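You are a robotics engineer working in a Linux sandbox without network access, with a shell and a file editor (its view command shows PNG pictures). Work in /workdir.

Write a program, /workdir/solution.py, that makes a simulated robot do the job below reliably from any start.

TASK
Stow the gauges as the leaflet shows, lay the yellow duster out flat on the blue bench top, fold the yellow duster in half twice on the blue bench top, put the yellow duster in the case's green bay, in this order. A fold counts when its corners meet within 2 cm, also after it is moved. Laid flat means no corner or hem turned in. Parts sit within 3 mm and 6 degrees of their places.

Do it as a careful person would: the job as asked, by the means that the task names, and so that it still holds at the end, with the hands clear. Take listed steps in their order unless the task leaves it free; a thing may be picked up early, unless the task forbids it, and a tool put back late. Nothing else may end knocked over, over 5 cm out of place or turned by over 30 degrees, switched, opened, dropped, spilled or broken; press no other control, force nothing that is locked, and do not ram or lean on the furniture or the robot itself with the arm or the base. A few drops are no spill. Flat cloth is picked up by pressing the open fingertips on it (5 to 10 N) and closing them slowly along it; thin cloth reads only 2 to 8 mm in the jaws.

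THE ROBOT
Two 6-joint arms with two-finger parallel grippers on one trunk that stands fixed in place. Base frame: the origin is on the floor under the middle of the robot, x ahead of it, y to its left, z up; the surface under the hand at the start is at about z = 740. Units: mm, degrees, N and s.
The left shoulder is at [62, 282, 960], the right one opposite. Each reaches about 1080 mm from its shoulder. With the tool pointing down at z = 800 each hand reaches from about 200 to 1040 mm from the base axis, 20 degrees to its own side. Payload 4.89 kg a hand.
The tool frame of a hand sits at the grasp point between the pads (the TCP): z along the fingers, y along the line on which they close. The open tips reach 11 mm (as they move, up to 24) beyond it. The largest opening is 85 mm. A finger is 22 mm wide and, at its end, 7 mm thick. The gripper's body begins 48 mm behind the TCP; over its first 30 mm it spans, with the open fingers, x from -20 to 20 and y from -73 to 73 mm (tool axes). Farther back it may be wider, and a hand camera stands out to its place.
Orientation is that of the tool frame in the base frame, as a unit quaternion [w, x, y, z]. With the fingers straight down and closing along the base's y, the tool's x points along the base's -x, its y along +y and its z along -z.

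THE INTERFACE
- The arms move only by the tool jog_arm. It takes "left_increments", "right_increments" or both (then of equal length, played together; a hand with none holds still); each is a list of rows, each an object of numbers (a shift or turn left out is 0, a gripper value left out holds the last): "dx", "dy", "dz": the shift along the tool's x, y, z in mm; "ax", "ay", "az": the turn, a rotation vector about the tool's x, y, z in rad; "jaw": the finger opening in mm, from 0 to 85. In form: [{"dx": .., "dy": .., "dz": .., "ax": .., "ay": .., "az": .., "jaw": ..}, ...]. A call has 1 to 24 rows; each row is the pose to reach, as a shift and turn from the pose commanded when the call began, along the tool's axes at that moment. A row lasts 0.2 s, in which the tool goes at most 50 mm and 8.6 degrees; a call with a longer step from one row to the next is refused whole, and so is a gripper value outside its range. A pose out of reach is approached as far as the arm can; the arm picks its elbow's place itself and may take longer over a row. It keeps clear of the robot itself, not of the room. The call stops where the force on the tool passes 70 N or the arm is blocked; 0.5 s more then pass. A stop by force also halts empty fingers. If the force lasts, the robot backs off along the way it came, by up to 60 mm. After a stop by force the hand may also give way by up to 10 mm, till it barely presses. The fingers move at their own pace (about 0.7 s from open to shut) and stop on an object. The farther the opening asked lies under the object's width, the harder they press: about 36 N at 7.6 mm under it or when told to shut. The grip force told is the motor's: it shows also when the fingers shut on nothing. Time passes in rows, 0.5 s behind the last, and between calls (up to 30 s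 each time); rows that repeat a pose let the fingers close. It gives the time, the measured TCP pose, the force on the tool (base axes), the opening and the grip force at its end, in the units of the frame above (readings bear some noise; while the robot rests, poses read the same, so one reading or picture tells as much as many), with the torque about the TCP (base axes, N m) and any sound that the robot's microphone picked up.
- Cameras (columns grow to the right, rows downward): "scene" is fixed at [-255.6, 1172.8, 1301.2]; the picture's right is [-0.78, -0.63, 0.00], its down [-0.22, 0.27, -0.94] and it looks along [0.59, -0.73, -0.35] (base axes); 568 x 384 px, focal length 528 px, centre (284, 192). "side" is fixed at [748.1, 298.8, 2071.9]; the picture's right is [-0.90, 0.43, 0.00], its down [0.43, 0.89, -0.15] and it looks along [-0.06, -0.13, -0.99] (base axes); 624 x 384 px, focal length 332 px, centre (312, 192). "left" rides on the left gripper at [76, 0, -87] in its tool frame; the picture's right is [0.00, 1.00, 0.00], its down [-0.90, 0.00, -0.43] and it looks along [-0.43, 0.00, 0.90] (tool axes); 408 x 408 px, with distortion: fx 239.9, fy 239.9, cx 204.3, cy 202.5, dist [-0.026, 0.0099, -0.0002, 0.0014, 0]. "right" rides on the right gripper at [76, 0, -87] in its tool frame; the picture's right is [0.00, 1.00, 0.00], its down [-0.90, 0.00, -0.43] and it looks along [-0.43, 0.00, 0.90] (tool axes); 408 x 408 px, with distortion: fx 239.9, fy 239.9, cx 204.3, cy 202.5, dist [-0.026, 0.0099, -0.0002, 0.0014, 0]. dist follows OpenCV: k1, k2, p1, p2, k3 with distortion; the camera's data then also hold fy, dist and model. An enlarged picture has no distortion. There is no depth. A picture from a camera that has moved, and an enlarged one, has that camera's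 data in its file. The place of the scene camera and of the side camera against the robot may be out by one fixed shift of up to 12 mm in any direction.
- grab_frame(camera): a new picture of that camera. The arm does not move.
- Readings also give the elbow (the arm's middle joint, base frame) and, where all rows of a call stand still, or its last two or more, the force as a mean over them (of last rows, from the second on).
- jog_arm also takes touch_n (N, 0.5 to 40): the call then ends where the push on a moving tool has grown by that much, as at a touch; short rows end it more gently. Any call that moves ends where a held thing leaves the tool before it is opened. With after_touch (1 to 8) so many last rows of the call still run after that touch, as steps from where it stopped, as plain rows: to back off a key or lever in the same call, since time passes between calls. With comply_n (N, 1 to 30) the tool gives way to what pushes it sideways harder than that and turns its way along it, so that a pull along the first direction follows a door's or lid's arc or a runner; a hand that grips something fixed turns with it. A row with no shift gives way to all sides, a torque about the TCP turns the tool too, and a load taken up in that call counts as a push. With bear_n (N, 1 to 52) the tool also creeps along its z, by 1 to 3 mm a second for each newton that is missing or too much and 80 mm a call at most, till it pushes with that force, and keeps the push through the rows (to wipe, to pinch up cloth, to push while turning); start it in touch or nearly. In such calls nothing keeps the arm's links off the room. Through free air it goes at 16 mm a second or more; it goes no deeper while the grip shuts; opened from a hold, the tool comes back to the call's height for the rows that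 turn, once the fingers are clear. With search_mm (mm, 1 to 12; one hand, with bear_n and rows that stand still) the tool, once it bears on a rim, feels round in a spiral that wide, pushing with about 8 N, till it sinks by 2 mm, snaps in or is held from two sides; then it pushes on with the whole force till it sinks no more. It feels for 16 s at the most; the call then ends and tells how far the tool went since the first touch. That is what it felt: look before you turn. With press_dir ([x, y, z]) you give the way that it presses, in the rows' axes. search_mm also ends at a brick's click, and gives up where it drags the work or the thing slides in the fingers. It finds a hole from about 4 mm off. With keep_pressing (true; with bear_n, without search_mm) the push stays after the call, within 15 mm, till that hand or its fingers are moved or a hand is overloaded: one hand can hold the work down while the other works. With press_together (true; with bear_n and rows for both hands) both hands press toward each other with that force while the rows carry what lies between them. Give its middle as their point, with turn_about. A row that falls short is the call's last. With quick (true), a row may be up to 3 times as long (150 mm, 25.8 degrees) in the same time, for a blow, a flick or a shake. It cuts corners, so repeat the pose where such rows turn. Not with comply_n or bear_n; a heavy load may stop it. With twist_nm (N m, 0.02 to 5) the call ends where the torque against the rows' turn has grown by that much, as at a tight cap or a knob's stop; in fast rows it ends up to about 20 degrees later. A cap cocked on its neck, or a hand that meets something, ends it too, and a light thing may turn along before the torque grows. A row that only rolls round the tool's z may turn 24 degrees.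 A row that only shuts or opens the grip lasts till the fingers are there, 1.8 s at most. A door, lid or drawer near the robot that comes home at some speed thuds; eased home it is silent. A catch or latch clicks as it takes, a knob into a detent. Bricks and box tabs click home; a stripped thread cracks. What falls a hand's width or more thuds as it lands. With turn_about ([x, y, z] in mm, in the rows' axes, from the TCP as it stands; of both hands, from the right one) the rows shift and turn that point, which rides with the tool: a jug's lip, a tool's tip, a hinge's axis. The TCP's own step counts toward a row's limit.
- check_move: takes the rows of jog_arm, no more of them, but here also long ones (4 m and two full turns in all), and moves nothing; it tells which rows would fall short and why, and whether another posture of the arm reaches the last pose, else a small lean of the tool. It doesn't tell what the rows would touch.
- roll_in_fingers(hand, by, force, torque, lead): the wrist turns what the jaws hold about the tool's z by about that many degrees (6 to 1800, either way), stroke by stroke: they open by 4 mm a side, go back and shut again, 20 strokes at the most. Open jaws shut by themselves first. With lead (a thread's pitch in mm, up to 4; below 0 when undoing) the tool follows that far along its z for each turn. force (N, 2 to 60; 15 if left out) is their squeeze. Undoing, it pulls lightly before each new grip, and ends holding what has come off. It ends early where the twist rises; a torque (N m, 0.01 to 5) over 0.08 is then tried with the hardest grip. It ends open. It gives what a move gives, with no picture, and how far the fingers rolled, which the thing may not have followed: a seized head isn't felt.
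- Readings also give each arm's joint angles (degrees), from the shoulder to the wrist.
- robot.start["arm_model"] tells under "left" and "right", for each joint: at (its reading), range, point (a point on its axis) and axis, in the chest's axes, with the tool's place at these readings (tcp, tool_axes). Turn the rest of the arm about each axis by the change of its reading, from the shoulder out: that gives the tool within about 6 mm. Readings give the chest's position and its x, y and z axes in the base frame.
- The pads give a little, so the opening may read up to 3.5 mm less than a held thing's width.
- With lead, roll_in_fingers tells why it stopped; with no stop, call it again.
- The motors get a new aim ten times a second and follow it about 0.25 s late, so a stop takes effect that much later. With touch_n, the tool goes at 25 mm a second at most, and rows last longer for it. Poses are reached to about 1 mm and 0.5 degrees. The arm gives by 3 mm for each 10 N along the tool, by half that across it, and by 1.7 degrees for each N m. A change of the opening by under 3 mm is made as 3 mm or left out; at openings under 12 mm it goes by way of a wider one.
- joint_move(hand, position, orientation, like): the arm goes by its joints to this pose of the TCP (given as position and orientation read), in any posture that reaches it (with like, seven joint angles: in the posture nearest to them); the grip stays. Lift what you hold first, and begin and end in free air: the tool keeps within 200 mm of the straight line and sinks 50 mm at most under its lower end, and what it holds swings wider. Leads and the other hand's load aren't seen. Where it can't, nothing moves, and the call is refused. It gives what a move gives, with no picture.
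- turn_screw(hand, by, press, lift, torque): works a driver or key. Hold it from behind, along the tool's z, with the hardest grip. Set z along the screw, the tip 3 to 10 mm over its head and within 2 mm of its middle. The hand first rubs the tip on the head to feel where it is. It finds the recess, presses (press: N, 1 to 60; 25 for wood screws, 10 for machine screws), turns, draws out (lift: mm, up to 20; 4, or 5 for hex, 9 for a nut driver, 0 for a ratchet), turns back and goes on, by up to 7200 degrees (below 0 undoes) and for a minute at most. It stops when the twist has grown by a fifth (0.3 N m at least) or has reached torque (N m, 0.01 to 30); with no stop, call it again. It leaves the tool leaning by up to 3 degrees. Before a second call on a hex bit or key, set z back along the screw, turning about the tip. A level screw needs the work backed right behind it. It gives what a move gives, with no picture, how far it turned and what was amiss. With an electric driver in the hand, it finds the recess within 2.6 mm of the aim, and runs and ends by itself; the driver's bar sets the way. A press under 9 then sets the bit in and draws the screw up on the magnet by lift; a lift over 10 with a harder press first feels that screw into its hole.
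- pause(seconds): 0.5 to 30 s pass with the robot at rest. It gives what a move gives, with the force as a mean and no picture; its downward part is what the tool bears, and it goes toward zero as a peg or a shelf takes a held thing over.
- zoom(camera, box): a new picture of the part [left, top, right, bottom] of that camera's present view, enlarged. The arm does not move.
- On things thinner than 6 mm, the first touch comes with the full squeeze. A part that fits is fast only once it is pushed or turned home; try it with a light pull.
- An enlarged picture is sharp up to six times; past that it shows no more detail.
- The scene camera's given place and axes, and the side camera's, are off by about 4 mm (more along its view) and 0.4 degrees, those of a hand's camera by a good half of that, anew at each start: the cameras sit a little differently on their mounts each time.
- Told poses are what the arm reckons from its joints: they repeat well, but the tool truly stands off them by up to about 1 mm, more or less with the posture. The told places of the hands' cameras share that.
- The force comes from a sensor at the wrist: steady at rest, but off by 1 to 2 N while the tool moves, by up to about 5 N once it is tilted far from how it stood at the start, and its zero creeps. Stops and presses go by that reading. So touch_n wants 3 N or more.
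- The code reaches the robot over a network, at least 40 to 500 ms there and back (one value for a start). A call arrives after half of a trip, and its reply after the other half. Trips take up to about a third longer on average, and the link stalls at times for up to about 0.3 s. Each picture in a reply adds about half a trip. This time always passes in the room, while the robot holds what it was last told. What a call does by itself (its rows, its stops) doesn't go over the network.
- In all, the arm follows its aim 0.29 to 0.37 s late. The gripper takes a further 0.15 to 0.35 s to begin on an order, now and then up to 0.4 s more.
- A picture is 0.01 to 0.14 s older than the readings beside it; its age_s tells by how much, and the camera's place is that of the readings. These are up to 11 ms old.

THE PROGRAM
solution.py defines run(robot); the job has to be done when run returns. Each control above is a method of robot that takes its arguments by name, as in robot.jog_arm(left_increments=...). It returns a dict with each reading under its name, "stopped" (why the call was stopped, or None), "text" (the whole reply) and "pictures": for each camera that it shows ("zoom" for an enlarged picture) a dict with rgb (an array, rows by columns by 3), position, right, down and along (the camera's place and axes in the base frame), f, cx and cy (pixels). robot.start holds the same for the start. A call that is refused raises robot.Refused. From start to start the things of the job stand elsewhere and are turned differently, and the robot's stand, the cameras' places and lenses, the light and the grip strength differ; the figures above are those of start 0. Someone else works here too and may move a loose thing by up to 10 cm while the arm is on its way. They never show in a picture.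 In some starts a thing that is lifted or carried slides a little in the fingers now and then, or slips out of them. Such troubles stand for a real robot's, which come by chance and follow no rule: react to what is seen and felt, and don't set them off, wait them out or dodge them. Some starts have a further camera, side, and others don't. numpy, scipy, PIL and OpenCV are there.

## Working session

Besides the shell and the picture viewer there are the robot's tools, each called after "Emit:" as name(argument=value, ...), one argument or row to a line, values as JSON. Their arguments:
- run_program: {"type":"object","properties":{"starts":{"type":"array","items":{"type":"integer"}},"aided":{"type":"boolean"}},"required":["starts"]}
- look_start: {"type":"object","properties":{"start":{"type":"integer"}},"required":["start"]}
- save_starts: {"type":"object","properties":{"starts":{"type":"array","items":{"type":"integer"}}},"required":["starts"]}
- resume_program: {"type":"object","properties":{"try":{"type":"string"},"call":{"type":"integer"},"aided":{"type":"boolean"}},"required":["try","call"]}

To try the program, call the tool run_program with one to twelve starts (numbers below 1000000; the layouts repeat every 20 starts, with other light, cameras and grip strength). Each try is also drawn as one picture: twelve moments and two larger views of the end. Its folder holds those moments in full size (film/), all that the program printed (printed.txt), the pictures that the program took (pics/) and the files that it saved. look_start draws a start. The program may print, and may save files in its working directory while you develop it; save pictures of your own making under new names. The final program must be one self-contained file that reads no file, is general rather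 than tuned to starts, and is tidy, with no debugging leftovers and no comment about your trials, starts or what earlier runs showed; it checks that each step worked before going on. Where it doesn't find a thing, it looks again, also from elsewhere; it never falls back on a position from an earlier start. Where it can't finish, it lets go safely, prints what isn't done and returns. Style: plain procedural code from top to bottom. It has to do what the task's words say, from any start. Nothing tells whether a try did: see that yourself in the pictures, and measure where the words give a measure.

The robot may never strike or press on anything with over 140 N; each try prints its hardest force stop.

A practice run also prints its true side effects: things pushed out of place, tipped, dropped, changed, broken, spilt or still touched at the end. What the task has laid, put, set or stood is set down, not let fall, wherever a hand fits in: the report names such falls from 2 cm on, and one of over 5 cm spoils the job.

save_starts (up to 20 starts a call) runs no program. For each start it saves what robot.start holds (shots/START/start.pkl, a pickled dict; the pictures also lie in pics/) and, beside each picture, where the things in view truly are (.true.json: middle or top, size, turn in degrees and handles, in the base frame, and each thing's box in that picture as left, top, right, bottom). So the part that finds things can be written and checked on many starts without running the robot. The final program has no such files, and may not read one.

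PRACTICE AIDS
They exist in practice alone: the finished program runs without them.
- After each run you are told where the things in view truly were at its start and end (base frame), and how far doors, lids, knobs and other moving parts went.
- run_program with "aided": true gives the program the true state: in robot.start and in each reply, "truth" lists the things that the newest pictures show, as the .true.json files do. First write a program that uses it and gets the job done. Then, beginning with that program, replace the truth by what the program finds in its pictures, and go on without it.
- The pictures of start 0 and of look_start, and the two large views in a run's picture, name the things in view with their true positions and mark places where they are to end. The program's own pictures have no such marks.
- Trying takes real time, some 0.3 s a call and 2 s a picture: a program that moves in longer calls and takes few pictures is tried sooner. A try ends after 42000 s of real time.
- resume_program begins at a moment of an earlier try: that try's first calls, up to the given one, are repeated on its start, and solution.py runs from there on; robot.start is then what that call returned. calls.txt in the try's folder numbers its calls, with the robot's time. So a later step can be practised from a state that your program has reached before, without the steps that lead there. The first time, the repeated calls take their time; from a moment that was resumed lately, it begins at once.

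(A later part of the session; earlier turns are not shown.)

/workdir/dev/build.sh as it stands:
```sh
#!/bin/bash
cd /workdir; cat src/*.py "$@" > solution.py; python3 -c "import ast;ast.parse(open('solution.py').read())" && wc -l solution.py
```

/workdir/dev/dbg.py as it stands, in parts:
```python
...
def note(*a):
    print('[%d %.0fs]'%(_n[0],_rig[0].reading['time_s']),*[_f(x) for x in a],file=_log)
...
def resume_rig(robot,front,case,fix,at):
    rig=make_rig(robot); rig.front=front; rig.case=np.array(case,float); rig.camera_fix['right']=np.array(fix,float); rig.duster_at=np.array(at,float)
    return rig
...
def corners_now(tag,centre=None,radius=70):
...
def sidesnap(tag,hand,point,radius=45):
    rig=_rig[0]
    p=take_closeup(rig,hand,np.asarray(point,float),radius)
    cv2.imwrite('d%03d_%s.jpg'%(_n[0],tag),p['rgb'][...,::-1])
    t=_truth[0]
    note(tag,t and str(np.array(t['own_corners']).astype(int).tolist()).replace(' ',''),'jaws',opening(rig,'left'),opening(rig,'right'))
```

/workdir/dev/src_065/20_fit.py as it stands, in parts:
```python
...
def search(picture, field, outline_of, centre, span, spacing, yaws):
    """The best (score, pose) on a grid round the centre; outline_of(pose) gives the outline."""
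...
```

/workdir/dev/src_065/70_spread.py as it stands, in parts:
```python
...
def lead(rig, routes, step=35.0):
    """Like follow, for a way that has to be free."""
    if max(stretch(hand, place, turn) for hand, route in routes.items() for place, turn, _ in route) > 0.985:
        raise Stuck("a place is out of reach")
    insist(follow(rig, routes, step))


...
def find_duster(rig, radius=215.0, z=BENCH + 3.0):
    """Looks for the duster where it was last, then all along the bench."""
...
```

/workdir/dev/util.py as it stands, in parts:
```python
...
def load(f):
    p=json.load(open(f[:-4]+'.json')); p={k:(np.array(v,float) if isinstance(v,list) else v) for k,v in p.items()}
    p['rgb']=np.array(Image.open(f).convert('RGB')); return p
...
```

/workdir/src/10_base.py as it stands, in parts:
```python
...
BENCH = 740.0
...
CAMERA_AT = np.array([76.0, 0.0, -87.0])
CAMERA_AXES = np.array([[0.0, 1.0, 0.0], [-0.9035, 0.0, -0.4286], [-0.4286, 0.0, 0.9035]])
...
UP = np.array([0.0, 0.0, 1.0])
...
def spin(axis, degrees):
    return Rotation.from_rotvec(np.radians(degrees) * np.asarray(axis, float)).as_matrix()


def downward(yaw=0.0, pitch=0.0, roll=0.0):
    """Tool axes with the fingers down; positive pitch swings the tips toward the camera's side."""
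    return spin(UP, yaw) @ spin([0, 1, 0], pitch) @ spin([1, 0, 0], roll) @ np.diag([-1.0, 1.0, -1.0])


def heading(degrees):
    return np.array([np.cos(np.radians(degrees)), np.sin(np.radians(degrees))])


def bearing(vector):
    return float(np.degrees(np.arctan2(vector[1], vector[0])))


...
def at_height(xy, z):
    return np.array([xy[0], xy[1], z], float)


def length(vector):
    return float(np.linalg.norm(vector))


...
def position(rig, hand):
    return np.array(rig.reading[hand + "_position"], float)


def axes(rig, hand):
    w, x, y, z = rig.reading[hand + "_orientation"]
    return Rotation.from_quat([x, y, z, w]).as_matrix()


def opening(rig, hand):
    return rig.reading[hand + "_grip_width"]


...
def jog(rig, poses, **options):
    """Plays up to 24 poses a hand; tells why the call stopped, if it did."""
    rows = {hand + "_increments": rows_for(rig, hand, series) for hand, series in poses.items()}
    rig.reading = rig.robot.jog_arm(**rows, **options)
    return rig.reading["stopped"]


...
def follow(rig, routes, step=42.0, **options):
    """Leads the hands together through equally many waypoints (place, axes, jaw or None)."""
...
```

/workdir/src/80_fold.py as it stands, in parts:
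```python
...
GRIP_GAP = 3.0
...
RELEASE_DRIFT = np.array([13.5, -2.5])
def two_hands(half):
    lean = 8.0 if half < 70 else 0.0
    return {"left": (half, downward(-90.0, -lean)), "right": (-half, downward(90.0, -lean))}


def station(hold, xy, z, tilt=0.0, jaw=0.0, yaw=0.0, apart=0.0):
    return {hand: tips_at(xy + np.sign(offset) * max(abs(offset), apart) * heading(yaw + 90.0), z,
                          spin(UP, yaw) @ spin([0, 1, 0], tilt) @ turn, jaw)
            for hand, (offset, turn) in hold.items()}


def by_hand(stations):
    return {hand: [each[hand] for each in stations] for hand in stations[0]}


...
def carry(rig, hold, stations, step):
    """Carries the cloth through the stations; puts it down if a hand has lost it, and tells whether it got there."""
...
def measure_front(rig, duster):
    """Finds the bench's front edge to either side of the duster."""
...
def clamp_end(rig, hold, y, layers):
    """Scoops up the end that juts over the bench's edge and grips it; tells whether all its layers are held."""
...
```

View /workdir/v/a.png

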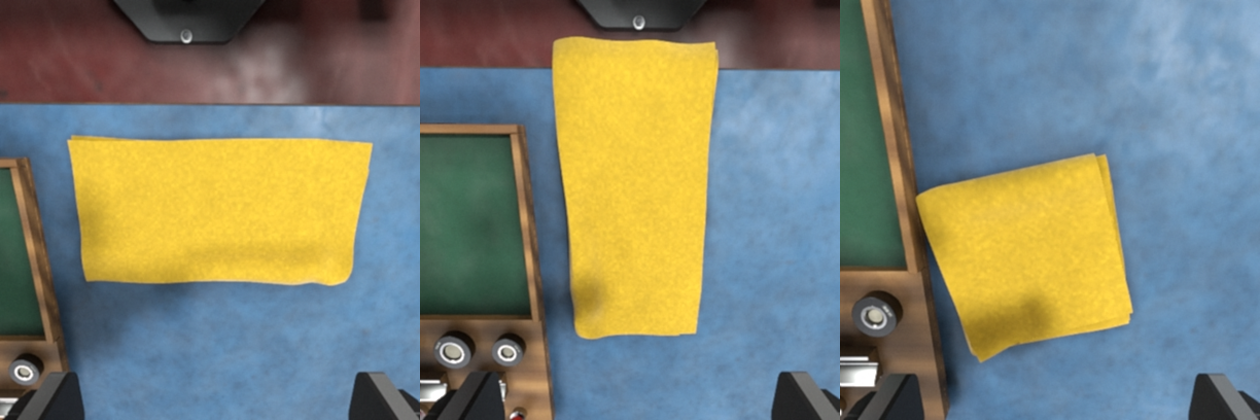

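```bash
cd /workdir && cat > dev/r_321.py <<'E'
def release(rig, hold, xy, z, tilt, yaw=0.0, sweep=42.0):
    away = np.sign(tilt) * heading(yaw)
    rise = np.sin(np.radians(abs(tilt))) / 2
    def look(tag):
        corners_now(tag, at_height(xy, 760.), 110)
        sidesnap(tag+'R','right',position(rig,'right')+axes(rig,'right')[:,2]*15,60)
        note('   F',rig.reading['right_ft_force'],rig.reading['left_ft_force'],position(rig,'right'),position(rig,'left'))
    look('held')
    jog(rig, by_hand([station(hold, xy, z + jaw * rise, tilt, jaw, yaw) for jaw in (8, 14, 20, 26, 32, 32, 32, 32)]))
    look('open')
    way = ((sweep/2, 32.0 * rise + 15.0 - sweep / 4, 1 - sweep / 240),(sweep, 32.0 * rise + 30.0 - sweep / 2, 1 - sweep / 120), (sweep + 10.0, 80.0, 0.25))
    for off, up, lean in way:
        lead(rig, by_hand([station(hold, xy + off * away, z + up, lean * tilt, 32.0, yaw)]), 10.0)
        look('off%d'%off)
    lead(rig, by_hand([station(hold, xy, 940.0, 0.0, 32.0, yaw, apart=140.0)]))
    corners_now('end', at_height(xy, 760.), 110)
def run(robot):
    rig=resume_rig(robot,402.5,[617.,-221.,0.],np.zeros(6),[525.,-20.]); rig.leaflet=np.array([2000.,0,0]); rig.filled=[]
    hold = two_hands(48.0)
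    strip=find_duster(rig,170.); measure_front(rig,strip)
    print(clamp_end(rig,hold,strip.centre[1],2.0))
    y = strip.centre[1]
    near, far = np.percentile(strip.outline[:, 0], [6.0, 94.0])
    start = np.array([rig.front - GRIP_GAP, y])
    end = np.array([far - (start[0] - near), y + (far - near) / 2 * heading(strip.angle)[1]]) - RELEASE_DRIFT
    way = ((0.08, 790, -30), (0.27, 825, -18), (0.5, 840, 0), (0.73, 820, 13), (0.92, 780, 23), (1.0, 756, 25))
    note('end',end,near,far)
    carry(rig, hold, [station(hold, start + share * (end - start), z, tilt) for share, z, tilt in way], 12.0)
    release(rig, hold, end, 756.0, 25.0)
    rig.duster_at = np.array([far - 72.0, y])
    find_duster(rig,130.)
E
dev/build.sh dev/dbg.py dev/r_321.py
```

```text
2006 solution.py
```

Emit:
resume_program(
  try="066_start321",
  call=360,
  aided=true,
)

```text
start 321: the program ran to its end; ended at 771 s after 30 calls; force stops 0; side effects: none; picture: runs/067_start321/film.png
truly, at the start (base frame, mm): small setting ring middle [655.0, -383.0, 748.0], turned -154.0 degrees; small master plug middle [743.0, 149.0, 762.0], turned 161.0 degrees; middle setting ring middle [679.0, -455.0, 748.0], turned -64.0 degrees; middle master plug middle [913.0, 96.0, 762.0], turned 76.0 degrees; large setting ring middle [489.0, -413.0, 748.0], turned -6.0 degrees; large master plug middle [811.0, 34.0, 762.0], turned 84.0 degrees; small vee block middle [533.0, -46.0, 755.0], turned 147.0 degrees; small vee block middle [760.0, 55.0, 755.0], turned 105.0 degrees; cylinder square middle [567.0, 4.0, 763.0], turned -180.0 degrees; yellow duster middle [581.0, 346.0, 760.0], its own corners [[599.0, 399.0, 742.0], [627.0, 310.0, 749.0], [590.0, 206.0,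 741.0], [548.0, 396.0, 741.0]], 32% lying open; blue bench top top [750.0, -10.0, 740.0], turned -90.0 degrees; case's green bay top [543.0, -220.0, 750.0], turned -90.0 degrees; wooden case middle [615.0, -220.0, 757.0], turned -90.0 degrees
truly, at the end (base frame, mm): small setting ring middle [669.0, -157.0, 770.0], turned -154.0 degrees; small master plug middle [764.0, -159.0, 772.0], turned 161.0 degrees; middle setting ring middle [669.0, -216.0, 770.0], turned -34.0 degrees; middle master plug middle [764.0, -221.0, 772.0], turned 106.0 degrees; large setting ring middle [669.0, -283.0, 770.0], turned -12.0 degrees; large master plug middle [764.0, -283.0, 772.0], turned 84.0 degrees; small vee block middle [717.0, -186.0, 765.0], turned 90.0 degrees; small vee block middle [718.0, -255.0, 765.0], turned 90.0 degrees; cylinder square middle [718.0, -299.0, 773.0], turned 150.0 degrees; yellow duster middle [621.0, -26.0, 744.0], its own corners [[655.0, 52.0, 744.0], [665.0, 49.0, 743.0], [695.0, 55.0, 741.0], [699.0, 37.0, 741.0]], 29% lying open; blue bench top top [750.0, -10.0, 740.0], turned -90.0 degrees; case's green bay top [545.0, -220.0, 750.0], turned -90.0 degrees; wooden case middle [617.0, -221.0, 757.0], turned -90.0 degrees; leaflet middle [971.0, -160.0, 873.0], turned -92.0 degrees
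True
```

```bash
cd /workdir && cat runs/067_start321/log.txt; ls runs/067_start321; cat dev/sheet.py
```

```text
[5 724s] duster [521.5 -16.1] [292. 147.] 0.57 share 0.51 whole 3  0.5 [[386,53,729],[382,50,734],[663,53,741],[666,34,741]]
[5 724s] front 398.5 306
[8 740s] clamped [1.0, -0.9, -1.0] [0.3, 0.9, -0.4]
[9 742s] holding 2.3 2.3
[9 742s] end [631.   -12.18] 377.0 663.0
[11 750s] holding 2.3 2.7
[12 750s] held [[637,56,769],[639,52,771],[688,53,741],[690,34,741]] jaws 2.3 2.7
[13 750s] heldR [[637,56,769],[639,52,771],[688,53,741],[690,34,741]] jaws 2.3 2.7
[13 750s]    F [-0.3, -0.1, 3.3] [-1.6, 0.3, 3.8] [641.  -63.2 777.8] [641.9  39.2 778. ]
[15 753s] open [[641,56,760],[648,50,763],[685,55,741],[687,36,741]] jaws 31.9 31.5
[16 753s] openR [[641,56,760],[648,50,763],[685,55,741],[687,36,741]] jaws 31.9 31.5
[16 753s]    F [-0.7, -0.8, 1.0] [-1.0, 0.5, 0.4] [641.1 -63.9 782.6] [640.4  38.8 783.1]
[18 755s] off21 [[644,57,744],[654,53,743],[684,55,741],[687,36,741]] jaws 31.9 31.5
[19 755s] off21R [[644,57,744],[654,53,743],[684,55,741],[687,36,741]] jaws 31.9 31.5
[19 755s]    F [-0.4, -0.3, 1.1] [-1.1, 0.0, -0.1] [660.2 -62.9 789. ] [659.7  39.7 788.4]
[21 757s] off42 [[652,53,744],[662,50,743],[692,56,741],[696,38,741]] jaws 31.9 31.5
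[22 757s] off42R [[652,53,744],[662,50,743],[692,56,741],[696,38,741]] jaws 31.9 31.5
[22 757s]    F [-0.7, 0.0, 0.8] [-0.8, 0.1, 0.0] [679.  -63.6 794.5] [679.6  38.6 793.9]
[24 760s] off52 [[655,52,744],[665,49,743],[695,55,741],[699,37,741]] jaws 31.9 31.5
[25 760s] off52R [[655,52,744],[665,49,743],[695,55,741],[699,37,741]] jaws 31.9 31.5
[25 760s]    F [-0.2, 0.1, 0.6] [-0.7, 0.0, -0.5] [685.7 -63.6 858.5] [685.6  39.8 858.8]
[27 763s] end [[655,52,744],[665,49,743],[695,55,741],[699,37,741]] jaws 31.9 31.5
[30 771s] duster [622.8 -23.9] [166. 149.] 7.76 share 0.3 whole 3  0.29 [[655,52,744],[665,49,743],[695,55,741],[699,37,741]]
calls.txt
d005_top.jpg
d012_held.jpg
d013_heldR.jpg
d015_open.jpg
d016_openR.jpg
d018_off21.jpg
d019_off21R.jpg
d021_off42.jpg
d022_off42R.jpg
d024_off52.jpg
d025_off52R.jpg
d027_end.jpg
d030_top.jpg
film
film.png
log.txt
pics
printed.txt
solution.py
import sys,glob,numpy as np,cv2
from PIL import Image
def sheet(fs,out,cols=4,size=408,rot=False):
    ims=[]
    for f in fs:
        im=Image.open(f).convert('RGB') if isinstance(f,str) else Image.fromarray(f)
        w,h=im.size; s=size/max(w,h); im=np.array(im.resize((int(w*s),int(h*s)),Image.LANCZOS))
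        if rot: im=im[::-1,::-1]
        im=np.ascontiguousarray(im)
        if isinstance(f,str): cv2.putText(im,f.split('/')[-1][:-4],(3,14),0,.45,(255,255,0),1)
        ims.append(im)
    H=max(i.shape[0] for i in ims); W=max(i.shape[1] for i in ims)
    ims=[np.pad(i,((0,H-i.shape[0]),(0,W-i.shape[1]),(0,0))) for i in ims]
    while len(ims)%cols: ims.append(ims[0]*0)
    Image.fromarray(np.vstack([np.hstack(ims[k:k+cols]) for k in range(0,len(ims),cols)])).save(out)
if __name__=='__main__':
    sheet(sys.argv[4:],sys.argv[1],int(sys.argv[2]),int(sys.argv[3]))
```

```bash
cd /workdir && python3 dev/sheet.py v/a.png 4 330 runs/067_start321/d0{05,12,13,15,16,18,19,21,22,24,25,30}_*.jpg
```

```text
(no output)
```

View /workdir/v/a.png

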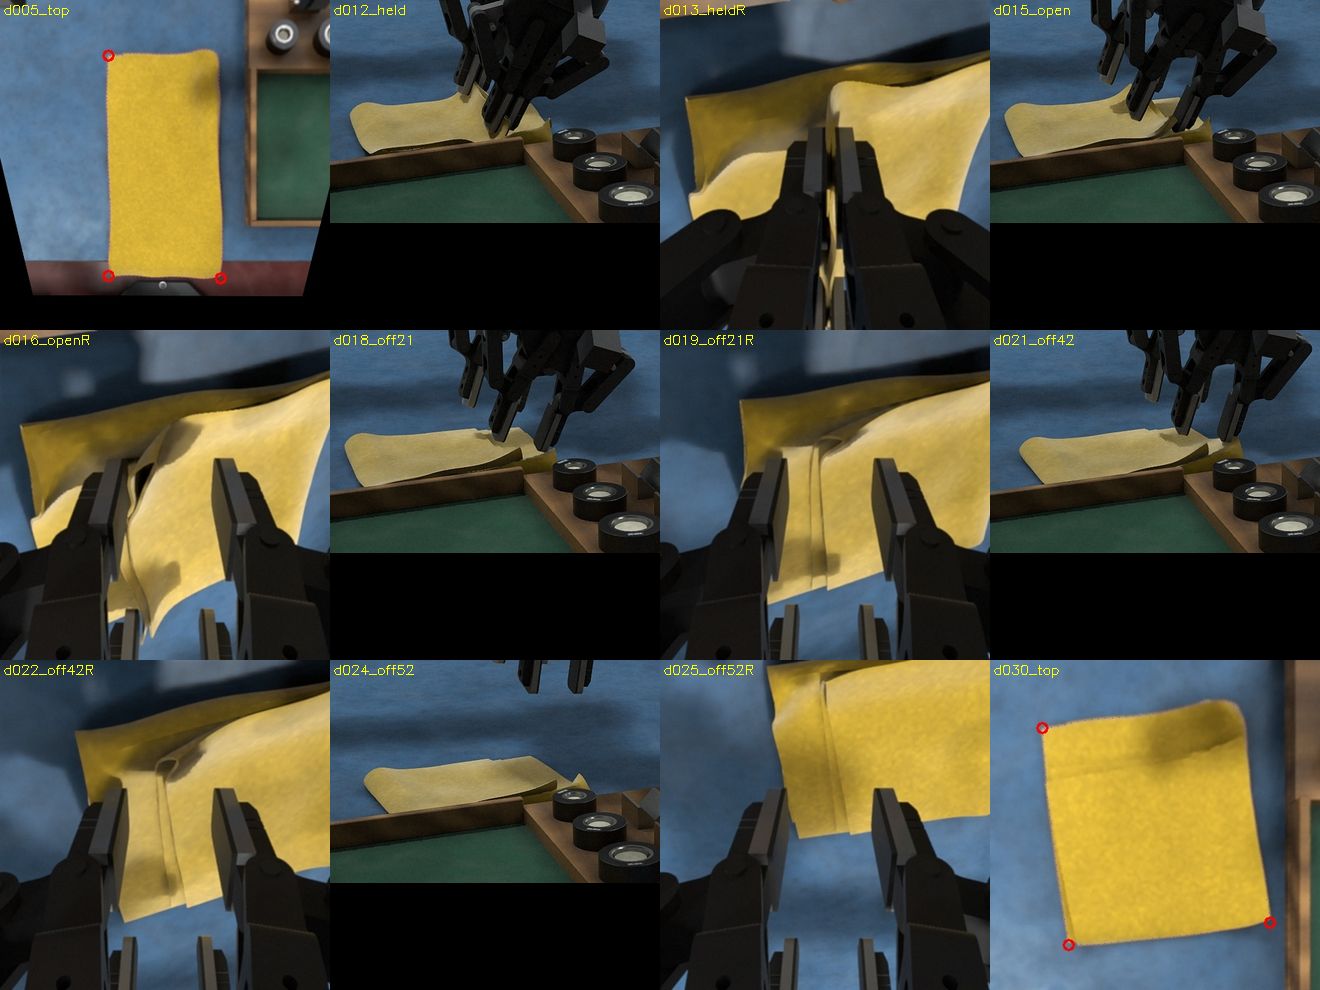

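```bash
cd /workdir && ls -d runs/06[2-4]*{223,242}; for r in runs/06[2-4]*{223,242}; do grep -n "duster\|jut\|holding" $r/log.txt | tail -16 | cut -c1-190; done; python3 dev/sheet.py v/a.png 6 216 $(for r in runs/06[2-4]*{223,242}; do ls $r/d*_top.jpg | tail -6; done)
```

```text
runs/063_start223
runs/064_start242
166:[487 1231s] duster [598.6  53.6] [293. 145.] 89.54 share 0.51 whole 3  None
167:[487 1231s] jut -24.0 89.54 73.6
169:[497 1255s] duster [626.9 -18.3] [289. 145.] 0.0 share 0.5 whole 3  None
171:[497 1255s] jut 17.09 0.0 1.72
174:[506 1273s] duster [624.5 -19.8] [286. 145.] -0.45 share 0.5 whole 3  None
176:[506 1273s] jut 19.98 -0.45 0.22
178:[510 1292s] holding 2.8 2.8
179:[512 1300s] holding 2.8 2.8
180:[518 1316s] duster [695.5 -21.1] [149. 148.] -88.01 share 0.27 whole 4  None
182:[520 1319s] jut -119.11 181.99 -1.09
184:[532 1351s] duster [557.5 -16.5] [152. 147.] -0.93 share 0.27 whole 4  None
186:[532 1351s] jut 20.06 -0.93 3.46
188:[536 1370s] holding 4.0
189:[537 1376s] holding 4.4
190:[539 1383s] holding 4.4
191:[544 1392s] duster [ 656.9 -218.1] [152. 150.] 86.62 share 0.27 whole 4  None
106:[277 441s] holding 2.4 2.8
107:[280 453s] holding 2.4 2.4
108:[286 467s] duster [408.9  10.2] [288. 147.] 88.58 share 0.51 whole 4  None
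109:[286 467s] jut -29.0 88.58 30.2
114:[299 491s] duster [429.5 -16.1] [292. 147.] -0.49 share 0.51 whole 3  None
116:[299 491s] jut 19.9 -0.49 3.88
118:[303 508s] holding 2.4 2.4
119:[305 515s] holding 2.4 2.4
120:[311 530s] duster [516.5 -24.3] [150. 145.] -78.54 share 0.26 whole 4  None
122:[313 533s] jut -133.95 191.46 -4.27
124:[325 560s] duster [358.3 -19. ] [150. 146.] -89.77 share 0.26 whole 4  None
126:[325 560s] jut 18.05 0.23 0.99
128:[330 578s] holding 3.8
129:[331 583s] holding 3.8
130:[333 590s] holding 3.8
131:[338 598s] duster [ 443.9 -264.2] [149. 147.] -0.49 share 0.26 whole 3  None
```

View /workdir/v/a.png

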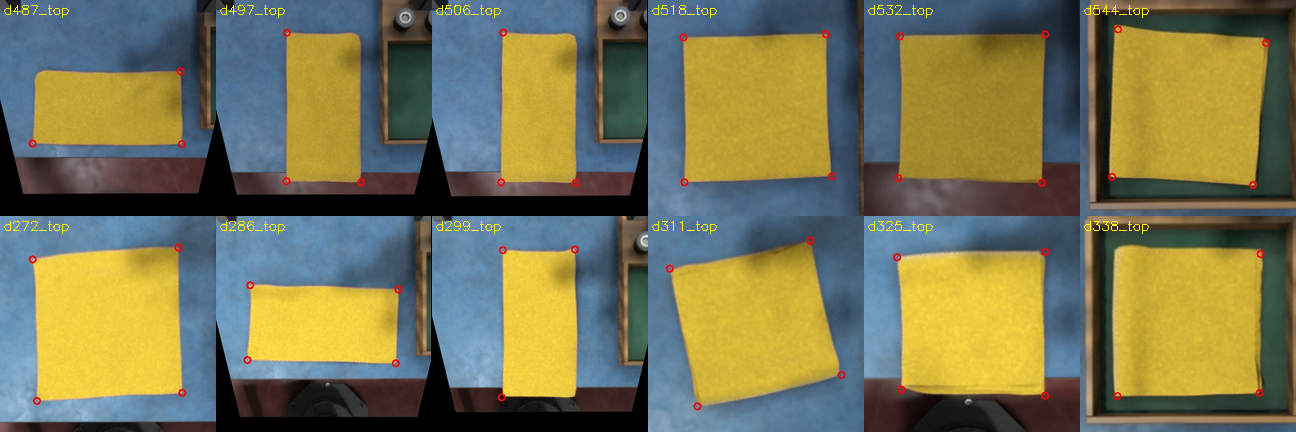

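```bash
cd /workdir && cat > dev/r_321.py <<'E'
def side_views(rig,tag,d):
    o=d.outline; far=np.percentile(o[:,0],94)
    for name,y in (('L',o[:,1].max()),('R',o[:,1].min())):
        pt=np.array([far-15,y,748.])
        hand='right'
        turn=downward(0.,0.)
        # look along -x / from the side
        turn=spin(UP,-90.0 if name=='L' else 90.)@downward(0,35.)
        if name=='L': hand='left'
        cam=pt-turn@(CAMERA_AXES[2]*230)
        place=cam-turn@CAMERA_AT
        note('view',name,place,turn[:,2],turn@CAMERA_AXES[2])
def run(robot):
    rig=resume_rig(robot,398.5,[617.,-221.,0.],np.zeros(6),[480.,55.]); rig.leaflet=np.array([2000.,0,0]); rig.filled=[]
    note('jaws',opening(rig,'left'),opening(rig,'right'),position(rig,'left'),position(rig,'right'))
    corners_now('a',[548.,190.,750.],60)
    corners_now('b',[548.,-80.,750.],60)
    sidesnap('L','left',position(rig,'left')+axes(rig,'left')[:,2]*15,60)
    sidesnap('R','right',position(rig,'right')+axes(rig,'right')[:,2]*15,60)
    hold=two_hands(142.5-16.)
    crease=np.array([rig.front+150.,(position(rig,'left')[1]+position(rig,'right')[1])/2])
    xy,z,tilt,yaw,sweep=crease,756.,40.,0.,42.
    away = np.sign(tilt) * heading(yaw)
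    rise = np.sin(np.radians(abs(tilt))) / 2
    def look(tag):
        corners_now(tag,[548.,190.,750.],60)
        sidesnap(tag+'L','left',position(rig,'left')+axes(rig,'left')[:,2]*15,60)
    jog(rig, by_hand([station(hold, xy, z + jaw * rise, tilt, jaw, yaw) for jaw in (8, 14, 20, 26, 32, 32, 32, 32)]))
    look('open')
    way = ((sweep/2, 32.0 * rise + 15.0 - sweep / 4, 1 - sweep / 240),(sweep, 32.0 * rise + 30.0 - sweep / 2, 1 - sweep / 120), (sweep + 10.0, 80.0, 0.25))
    for off, up, lean in way:
        lead(rig, by_hand([station(hold, xy + off * away, z + up, lean * tilt, 32.0, yaw)]), 10.0)
        look('off%d'%off)
E
dev/build.sh dev/dbg.py dev/r_321.py; sed -n 336,350p runs/066_start321/calls.txt; python3 - <<'E'
import json
for n in range(384,400):
    for c in ('left','right','zoom'):
        try:
            j=json.load(open(f'/workdir/runs/066_start321/pics/{n}_{c}.json')); print(n,c,j['position'],j['along'])
        except Exception: pass
E
```

```text
2008 solution.py
336 654.8 s zoom
337 659.5 s jog_arm
338 661.2 s jog_arm
339 663.3 s jog_arm
340 671.0 s jog_arm
341 672.9 s jog_arm
342 678.5 s jog_arm
343 684.2 s jog_arm
344 685.3 s jog_arm
345 687.8 s jog_arm
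346 690.8 s jog_arm
347 692.5 s jog_arm
348 696.5 s jog_arm
349 700.1 s jog_arm
350 700.4 s zoom
384 zoom [502.3, 106.1, 1234.9] [0.4264, -0.0028, -0.9046]
399 zoom [424.5, 54.7, 1130.8] [0.4323, 0.0045, -0.9017]
```

Emit:
resume_program(
  try="066_start321",
  call=344,
  aided=true,
)

```text
start 321: the program ran to its end; ended at 698 s after 19 calls; force stops 0; side effects: none; picture: runs/068_start321/film.png
truly, at the start (base frame, mm): small setting ring middle [655.0, -383.0, 748.0], turned -154.0 degrees; small master plug middle [743.0, 149.0, 762.0], turned 161.0 degrees; middle setting ring middle [679.0, -455.0, 748.0], turned -64.0 degrees; middle master plug middle [913.0, 96.0, 762.0], turned 76.0 degrees; large setting ring middle [489.0, -413.0, 748.0], turned -6.0 degrees; large master plug middle [811.0, 34.0, 762.0], turned 84.0 degrees; small vee block middle [533.0, -46.0, 755.0], turned 147.0 degrees; small vee block middle [760.0, 55.0, 755.0], turned 105.0 degrees; cylinder square middle [567.0, 4.0, 763.0], turned -180.0 degrees; yellow duster middle [581.0, 346.0, 760.0], its own corners [[599.0, 399.0, 742.0], [627.0, 310.0, 749.0], [590.0, 206.0, 741.0], [548.0, 396.0, 741.0]], 32% lying open; blue bench top top [750.0, -10.0, 740.0], turned -90.0 degrees; case's green bay top [543.0, -220.0, 750.0], turned -90.0 degrees; wooden case middle [615.0, -220.0, 757.0], turned -90.0 degrees
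truly, at the end (base frame, mm): small setting ring middle [669.0, -157.0, 770.0], turned -154.0 degrees; small master plug middle [764.0, -159.0, 772.0], turned 161.0 degrees; middle setting ring middle [669.0, -216.0, 770.0], turned -34.0 degrees; middle master plug middle [764.0, -221.0, 772.0], turned 106.0 degrees; large setting ring middle [669.0, -283.0, 770.0], turned -12.0 degrees; large master plug middle [764.0, -283.0, 772.0], turned 84.0 degrees; small vee block middle [717.0, -186.0, 765.0], turned 90.0 degrees; small vee block middle [718.0, -255.0, 765.0], turned 90.0 degrees; cylinder square middle [718.0, -299.0, 773.0], turned 150.0 degrees; yellow duster middle [500.0, 61.0, 743.0], its own corners [[427.0, -77.0, 741.0], [431.0, -80.0, 744.0], [431.0, 206.0, 741.0], [454.0, 207.0, 741.0]], 50% lying open; blue bench top top [750.0, -10.0, 740.0], turned -90.0 degrees; case's green bay top [545.0, -220.0, 750.0], turned -90.0 degrees; wooden case middle [617.0, -221.0, 757.0], turned -90.0 degrees; leaflet middle [971.0, -160.0, 873.0], turned -92.0 degrees
```

```bash
cd /workdir && cat runs/068_start321/log.txt; python3 dev/sheet.py v/a.png 4 330 runs/068_start321/d*.jpg
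```

```text
[3 685s] jaws 2.3 2.3 [565.4 184.3 773.9] [565.1 -71.  774.9]
[4 685s] a [[427,-77,741],[430,-80,744],[432,208,741],[457,208,741]] jaws 2.3 2.3
[5 685s] b [[427,-77,741],[430,-80,744],[432,208,741],[457,208,741]] jaws 2.3 2.3
[6 685s] L [[427,-77,741],[430,-80,744],[432,208,741],[457,208,741]] jaws 2.3 2.3
[7 685s] R [[427,-77,741],[430,-80,744],[432,208,741],[457,208,741]] jaws 2.3 2.3
[9 690s] open [[427,-77,741],[431,-80,744],[432,206,741],[455,207,741]] jaws 31.5 31.9
[10 690s] openL [[427,-77,741],[431,-80,744],[432,206,741],[455,207,741]] jaws 31.5 31.9
[12 692s] off21 [[427,-77,741],[431,-80,744],[431,206,741],[454,207,741]] jaws 31.5 31.9
[13 692s] off21L [[427,-77,741],[431,-80,744],[431,206,741],[454,207,741]] jaws 31.5 31.9
[15 694s] off42 [[427,-77,741],[431,-80,744],[431,206,741],[454,207,741]] jaws 31.5 31.9
[16 694s] off42L [[427,-77,741],[431,-80,744],[431,206,741],[454,207,741]] jaws 31.5 31.9
[18 698s] off52 [[427,-77,741],[431,-80,744],[431,206,741],[454,207,741]] jaws 31.5 31.9
[19 698s] off52L [[427,-77,741],[431,-80,744],[431,206,741],[454,207,741]] jaws 31.5 31.9
```

View /workdir/v/a.png

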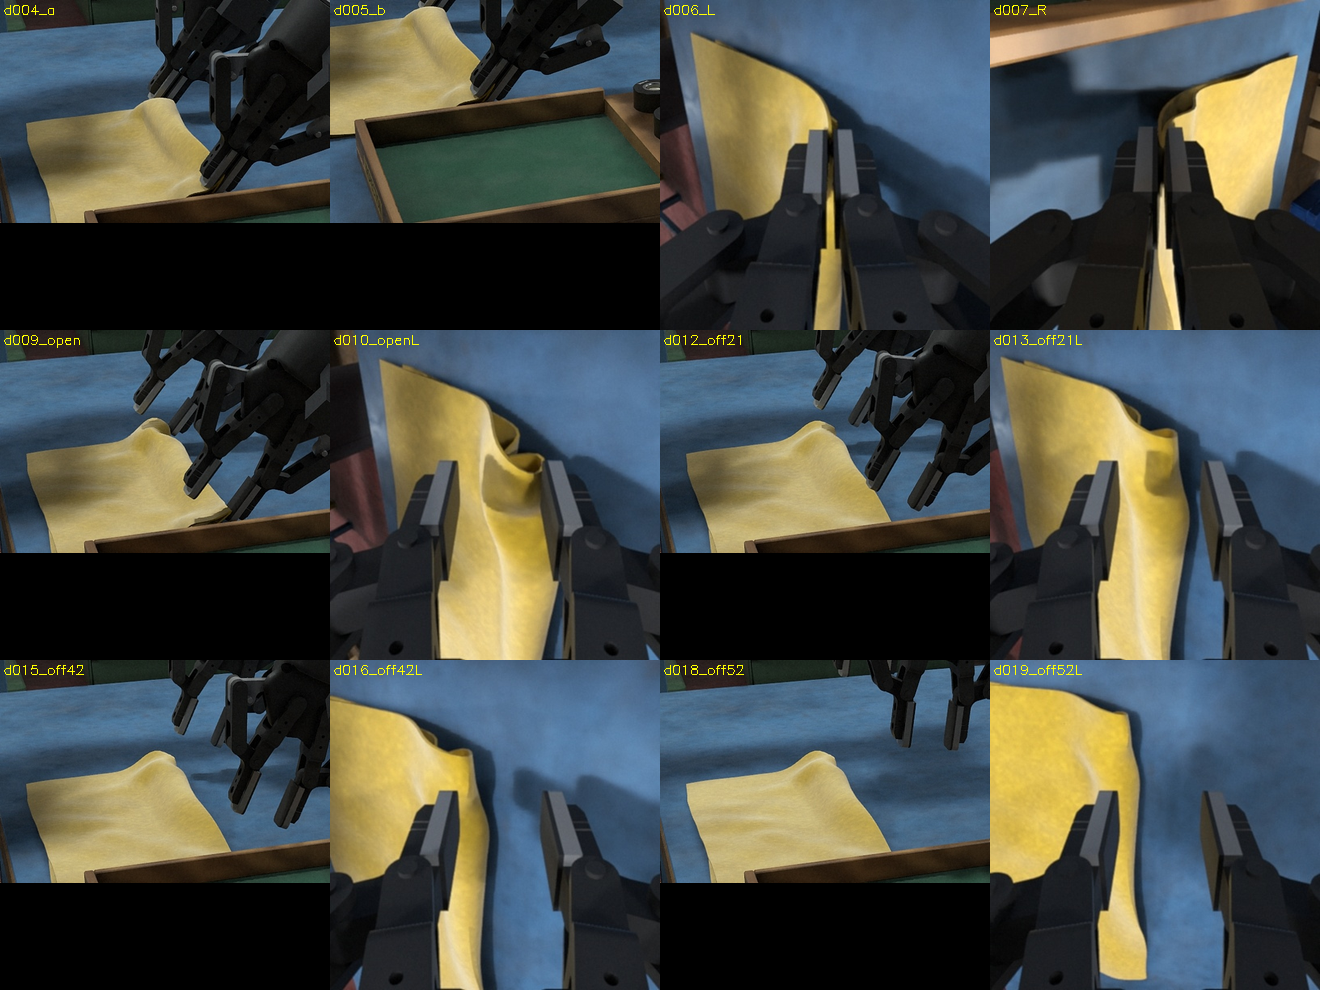

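```bash
cd /workdir && cat > dev/r_321.py <<'E'
def run(robot):
    rig=resume_rig(robot,402.5,[617.,-221.,0.],np.zeros(6),[480.,55.]); rig.leaflet=np.array([2000.,0,0]); rig.filled=[]
    L,R=position(rig,'left'),position(rig,'right')
    note('jaws',opening(rig,'left'),opening(rig,'right'),L,R)
    centre=(L+R)[:2]/2; yaw=bearing(L-R)-90; hold=two_hands(length(L-R)/2)
    crease=np.array([548.5,56.6]); edge=np.array([398.5,crease[1]])
    def look(tag):
        corners_now(tag,(position(rig,'left')+position(rig,'right'))/2-[0,0,50],150)
        sidesnap(tag+'L','left',position(rig,'left')+axes(rig,'left')[:,2]*40,90)
    look('pinch')
    way = [station(hold, centre, BENCH+22., yaw=yaw),station(hold, centre, 925.0, yaw=yaw)] + [station(hold, xy + [x, 0.0], z, tilt) for xy, x, z, tilt in (
        (edge, -55, 925, 10), (edge, -55, 845, 20), (edge, 0, 830, 35), (edge, 60, 800, 40),
        (crease, -35, 772, 40), (crease, 0, 756, 40))]
    for k,w in enumerate(way):
        follow(rig,by_hand([w]),16.)
        if k in (1,3,5,6,7): look('w%d'%k)
E
dev/build.sh dev/dbg.py dev/r_321.py
```

```text
1991 solution.py
```

Emit:
resume_program(
  try="066_start321",
  call=340,
  aided=true,
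)

```text
start 321: the program ran to its end; ended at 694 s after 23 calls; force stops 0; side effects: gc duster is still touched; picture: runs/069_start321/film.png
truly, at the start (base frame, mm): small setting ring middle [655.0, -383.0, 748.0], turned -154.0 degrees; small master plug middle [743.0, 149.0, 762.0], turned 161.0 degrees; middle setting ring middle [679.0, -455.0, 748.0], turned -64.0 degrees; middle master plug middle [913.0, 96.0, 762.0], turned 76.0 degrees; large setting ring middle [489.0, -413.0, 748.0], turned -6.0 degrees; large master plug middle [811.0, 34.0, 762.0], turned 84.0 degrees; small vee block middle [533.0, -46.0, 755.0], turned 147.0 degrees; small vee block middle [760.0, 55.0, 755.0], turned 105.0 degrees; cylinder square middle [567.0, 4.0, 763.0], turned -180.0 degrees; yellow duster middle [581.0, 346.0, 760.0], its own corners [[599.0, 399.0, 742.0], [627.0, 310.0, 749.0], [590.0, 206.0, 741.0], [548.0, 396.0, 741.0]], 32% lying open; blue bench top top [750.0, -10.0, 740.0], turned -90.0 degrees; case's green bay top [543.0, -220.0, 750.0], turned -90.0 degrees; wooden case middle [615.0, -220.0, 757.0], turned -90.0 degrees
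truly, at the end (base frame, mm): small setting ring middle [669.0, -157.0, 770.0], turned -154.0 degrees; small master plug middle [764.0, -159.0, 772.0], turned 161.0 degrees; middle setting ring middle [669.0, -216.0, 770.0], turned -34.0 degrees; middle master plug middle [764.0, -221.0, 772.0], turned 106.0 degrees; large setting ring middle [669.0, -283.0, 770.0], turned -12.0 degrees; large master plug middle [764.0, -283.0, 772.0], turned 84.0 degrees; small vee block middle [717.0, -186.0, 765.0], turned 90.0 degrees; small vee block middle [718.0, -255.0, 765.0], turned 90.0 degrees; cylinder square middle [718.0, -299.0, 773.0], turned 150.0 degrees; yellow duster middle [497.0, 62.0, 746.0], its own corners [[426.0, -77.0, 741.0], [430.0, -80.0, 744.0], [431.0, 208.0, 741.0], [456.0, 207.0, 741.0]], 47% lying open; blue bench top top [750.0, -10.0, 740.0], turned -90.0 degrees; case's green bay top [545.0, -220.0, 750.0], turned -90.0 degrees; wooden case middle [617.0, -221.0, 757.0], turned -90.0 degrees; leaflet middle [971.0, -160.0, 873.0], turned -92.0 degrees
```

```bash
cd /workdir && cat runs/069_start321/log.txt; python3 dev/sheet.py v/a.png 4 330 runs/069_start321/d*.jpg
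```

```text
[3 671s] jaws 2.3 2.3 [588.7 233.  765.9] [594.4 -20.9 765.2]
[4 671s] pinch [[718,-32,741],[471,-27,742],[476,261,741],[686,252,741]] jaws 2.3 2.3
[5 671s] pinchL [[718,-32,741],[471,-27,742],[476,261,741],[686,252,741]] jaws 2.3 2.3
[8 677s] w1 [[596,-27,801],[587,-31,801],[595,254,801],[624,234,823]] jaws 2.3 2.3
[9 677s] w1L [[594,-28,801],[591,-31,801],[592,254,801],[621,235,823]] jaws 2.3 2.3
[12 684s] w3 [[337,-77,719],[328,-83,727],[345,203,722],[372,185,741]] jaws 2.3 2.3
[13 684s] w3L [[340,-77,719],[329,-83,727],[346,203,722],[372,185,741]] jaws 2.3 2.3
[16 688s] w5 [[385,-78,701],[380,-81,709],[386,206,705],[391,204,726]] jaws 2.3 2.3
[17 688s] w5L [[384,-78,701],[380,-81,709],[385,206,705],[391,204,726]] jaws 2.3 2.3
[19 691s] w6 [[397,-76,741],[401,-80,744],[400,206,741],[426,206,741]] jaws 2.3 2.3
[20 691s] w6L [[397,-76,741],[401,-80,744],[400,206,741],[426,206,741]] jaws 2.3 2.3
[22 693s] w7 [[426,-77,741],[430,-80,744],[431,208,741],[456,207,741]] jaws 2.3 2.3
[23 693s] w7L [[426,-77,741],[430,-80,744],[431,208,741],[456,207,741]] jaws 2.3 2.3
```

View /workdir/v/a.png

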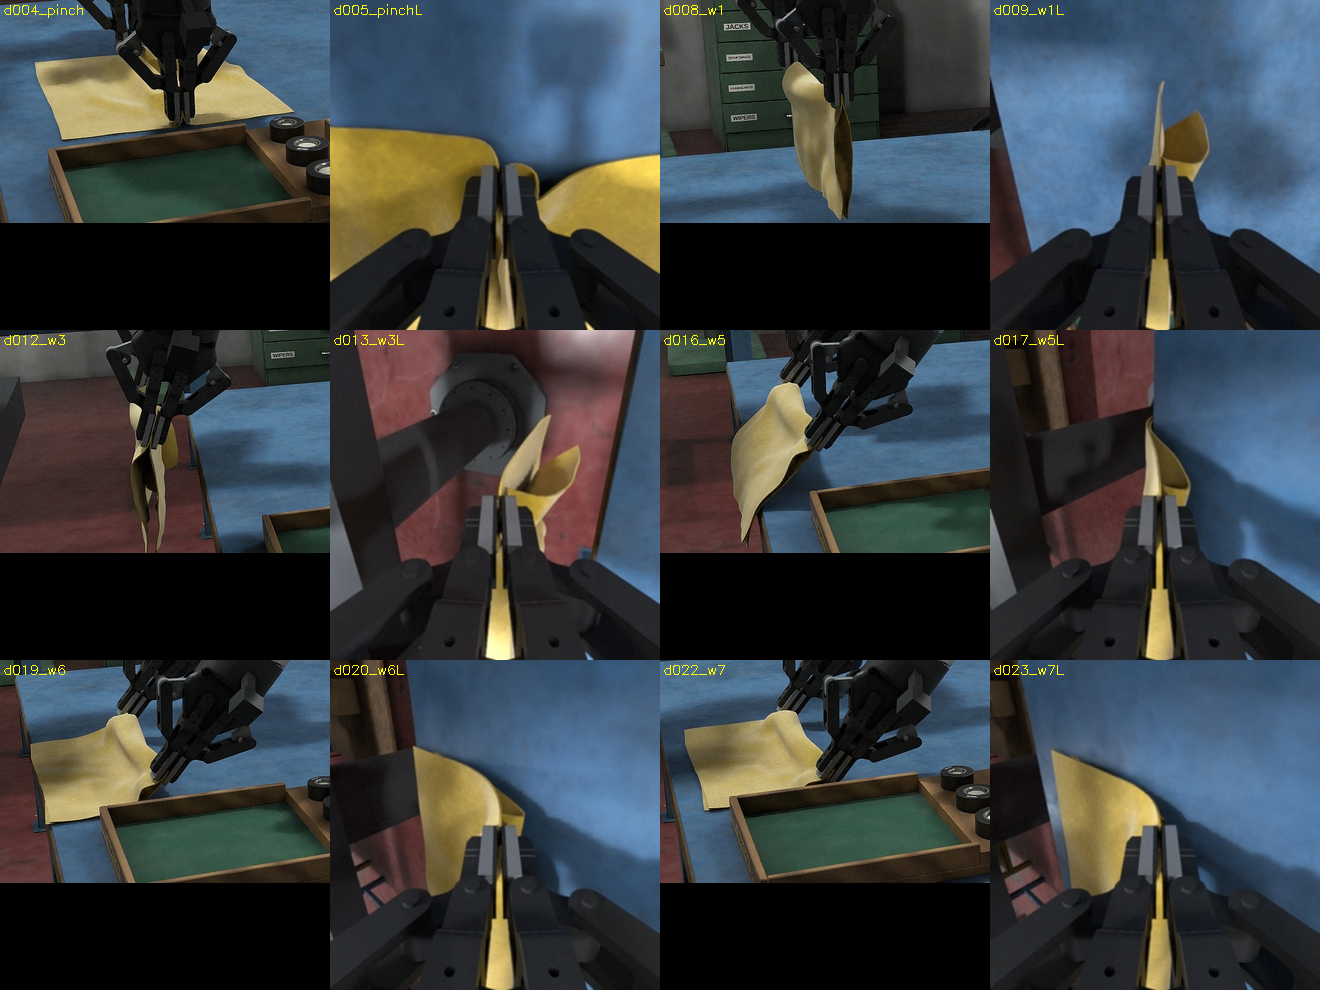

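```bash
cd /workdir && cat > dev/t28.py <<'E'
import glob,re,numpy as np
for f in sorted(glob.glob('runs/0[4-6]*/log.txt')):
    L=open(f).read().split('\n')
    for i,l in enumerate(L):
        if 'FLAT' in l and '[[' in l and i+3<len(L) and 'holding' in L[i+1]:
            c=np.array(eval(l[l.index('[['):]),float)
            m=re.search(r'duster \[\s*(-?[\d.]+)\s+(-?[\d.]+)\s*\] \[\s*([\d.]+)\s+([\d.]+)\s*\] (-?[\d.]+)',l)
            v=list(map(float,m.groups()))
            nx=[x for x in L[i+1:i+6] if '] duster' in x and '[[' in x]
            g=''
            if nx:
                s=np.array(eval(nx[0][nx[0].index('[['):]),float); s=s[np.argsort(s[:,1])]
                g='gapR %.0f gapL %.0f'%(np.linalg.norm(s[0]-s[1]),np.linalg.norm(s[2]-s[3]))+' corners '+nx[0].split('whole')[-1][:2]
            print(f[5:17],'err',(np.array(v[:2])-c[:,:2].mean(0)).round(1),v[2:4],'ang %.0f'%((v[4]+45)%90-45),L[i+1].split(']')[1],g)
E
python3 dev/t28.py | tail -70
```

```text
052_start62/ err [ 1.1 -2. ] [286.0, 286.0] ang 3  holding 2.9 3.2 gapR 7 gapL 7 corners  4
052_start73/ err [4.1 2.8] [288.0, 287.0] ang 1  holding 2.8 2.8 gapR 2 gapL 3 corners  4
054_start80/ err [0.4 2.2] [292.0, 289.0] ang -2  holding 3.3 2.7 gapR 7 gapL 4 corners  4
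054_start82/ err [ 0.3 -3.1] [291.0, 287.0] ang -11  holding 2.7 2.7 gapR 9 gapL 12 corners  4
054_start85/ err [ 2.7 -2.6] [290.0, 285.0] ang 3  holding 2.9 2.9 gapR 4 gapL 4 corners  4
054_start88/ err [-0.7 -1.6] [287.0, 286.0] ang -6  holding 2.8 2.8 gapR 4 gapL 4 corners  4
054_start91/ err [0.1 0. ] [286.0, 283.0] ang 2  holding 2.4 2.4 gapR 2 gapL 3 corners  4
054_start96/ err [ 3.1 -3.3] [289.0, 285.0] ang 6  holding 2.9 2.4 gapR 3 gapL 2 corners  4
054_start98/ err [0.7 0.9] [286.0, 285.0] ang -4  holding 2.3 2.7 gapR 3 gapL 2 corners  4
058_start104 err [ 1.  -3.6] [290.0, 285.0] ang 7  holding 2.7 2.3 gapR 5 gapL 6 corners  4
058_start107 err [-1.6 -1.3] [292.0, 285.0] ang 3  holding 2.9 2.9 gapR 6 gapL 8 corners  4
058_start114 err [ 2.1 -0.6] [289.0, 288.0] ang -1  holding 2.4 2.9 gapR 2 gapL 4 corners  4
058_start115 err [ 1.  -1.5] [288.0, 288.0] ang 8  holding 2.9 2.9 gapR 8 gapL 4 corners  4
058_start117 err [-0.3  0.6] [286.0, 286.0] ang 5  holding 2.4 2.7 gapR 6 gapL 11 corners  3
058_start119 err [1.8 1.3] [287.0, 284.0] ang 15  holding 2.8 2.8 gapR 4 gapL 3 corners  4
061_start120 err [ 2.4 -1.1] [288.0, 288.0] ang -2  holding 2.8 3.2 gapR 6 gapL 8 corners  4
061_start122 err [ 1.8 -0.6] [289.0, 286.0] ang -1  holding 2.8 2.8 gapR 5 gapL 2 corners  4
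061_start123 err [0.4 0.8] [289.0, 286.0] ang -3  holding 2.4 2.4 gapR 4 gapL 5 corners  4
061_start123 err [ 0.8 -1.2] [289.0, 286.0] ang 13  holding 3.1 2.4 gapR 2 gapL 2 corners  4
061_start126 err [ 1.  -0.5] [287.0, 287.0] ang 5  holding 2.8 2.8 gapR 6 gapL 8 corners  4
061_start126 err [4.  0.1] [295.0, 284.0] ang 2  holding 2.8 2.8 gapR 5 gapL 4 corners  4
061_start126 err [ 4.2 -1.9] [289.0, 287.0] ang 0  holding 3.2 3.2 gapR 3 gapL 3 corners  3
061_start129 err [ 1. -2.] [289.0, 286.0] ang 1  holding 3.0 3.0 gapR 6 gapL 4 corners  4
061_start129 err [1.7 1.2] [290.0, 288.0] ang -8  holding 3.0 3.0 gapR 7 gapL 11 corners  4
061_start130 err [-0.1 -2. ] [294.0, 283.0] ang 30  holding 3.0 2.2 gapR 12 gapL 10 corners  4
061_start130 err [1.4 2.5] [287.0, 287.0] ang 2  holding 3.3 3.3 gapR 2 gapL 2 corners  4
061_start130 err [-0.4 -2.5] [290.0, 286.0] ang 7  holding 3.0 3.0 gapR 5 gapL 2 corners  4
```

```bash
cd /workdir && grep -h "share 0\.\(49\|5[0-3]\) whole" runs/06[2-4]*/log.txt runs/05[4-9]*/log.txt runs/06[01]*/log.txt | awk '{for(i=1;i<=NF;i++) if($i=="whole") print $(i+1)}' | sort | uniq -c; for r in runs/06[2-4]*; do echo -n "${r:5} "; grep -A1 "holding 2\.. 2\..$" $r/log.txt | grep "duster" | awk '{for(i=1;i<=NF;i++) if($i=="whole") printf "%s/%s ", $(i-1),$(i+1)}'; echo; done; grep -n "def calib" -A32 src/40_survey.py | head -70
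```

```text
      1 1
      5 2
     28 3
     88 4
062_start141 0.51/3 0.27/3 
062_start143 0.51/4 0.27/4 
062_start145 0.5/4 0.26/4 
062_start146 0.51/4 0.27/4 
062_start148 0.51/4 0.26/4 
062_start149 0.51/4 0.26/4 
062_start151 0.5/4 0.26/3 
062_start152 0.49/4 0.26/4 
062_start153 0.51/4 0.26/3 
062_start156 0.5/4 0.26/4 
062_start158 0.51/4 0.26/3 
062_start162 0.51/4 0.26/4 
063_start200 0.26/4 
063_start204 0.51/4 0.26/3 
063_start205 0.51/3 0.27/4 
063_start207 0.51/4 0.25/2 
063_start210 0.51/4 0.26/4 
063_start212 0.51/4 0.26/4 
063_start214 0.51/4 0.26/3 
063_start215 0.5/3 0.26/4 
063_start217 0.5/4 0.26/3 
063_start219 0.51/4 0.27/3 
063_start223 0.49/3 0.29/3 0.51/3 0.27/4 
063_start226 
064_start241 0.51/3 
064_start242 0.51/4 0.26/4 
064_start243 0.5/4 0.26/4 
064_start247 0.5/4 0.26/4 
064_start248 0.51/4 0.26/4 
064_start249 0.51/4 0.26/3 
064_start251 0.51/4 0.26/4 
064_start252 0.51/4 0.26/4 
064_start253 0.5/4 0.26/4 
064_start256 0.5/4 0.26/4 
064_start258 0.51/4 0.26/4 
064_start260 0.51/4 0.26/4 
```

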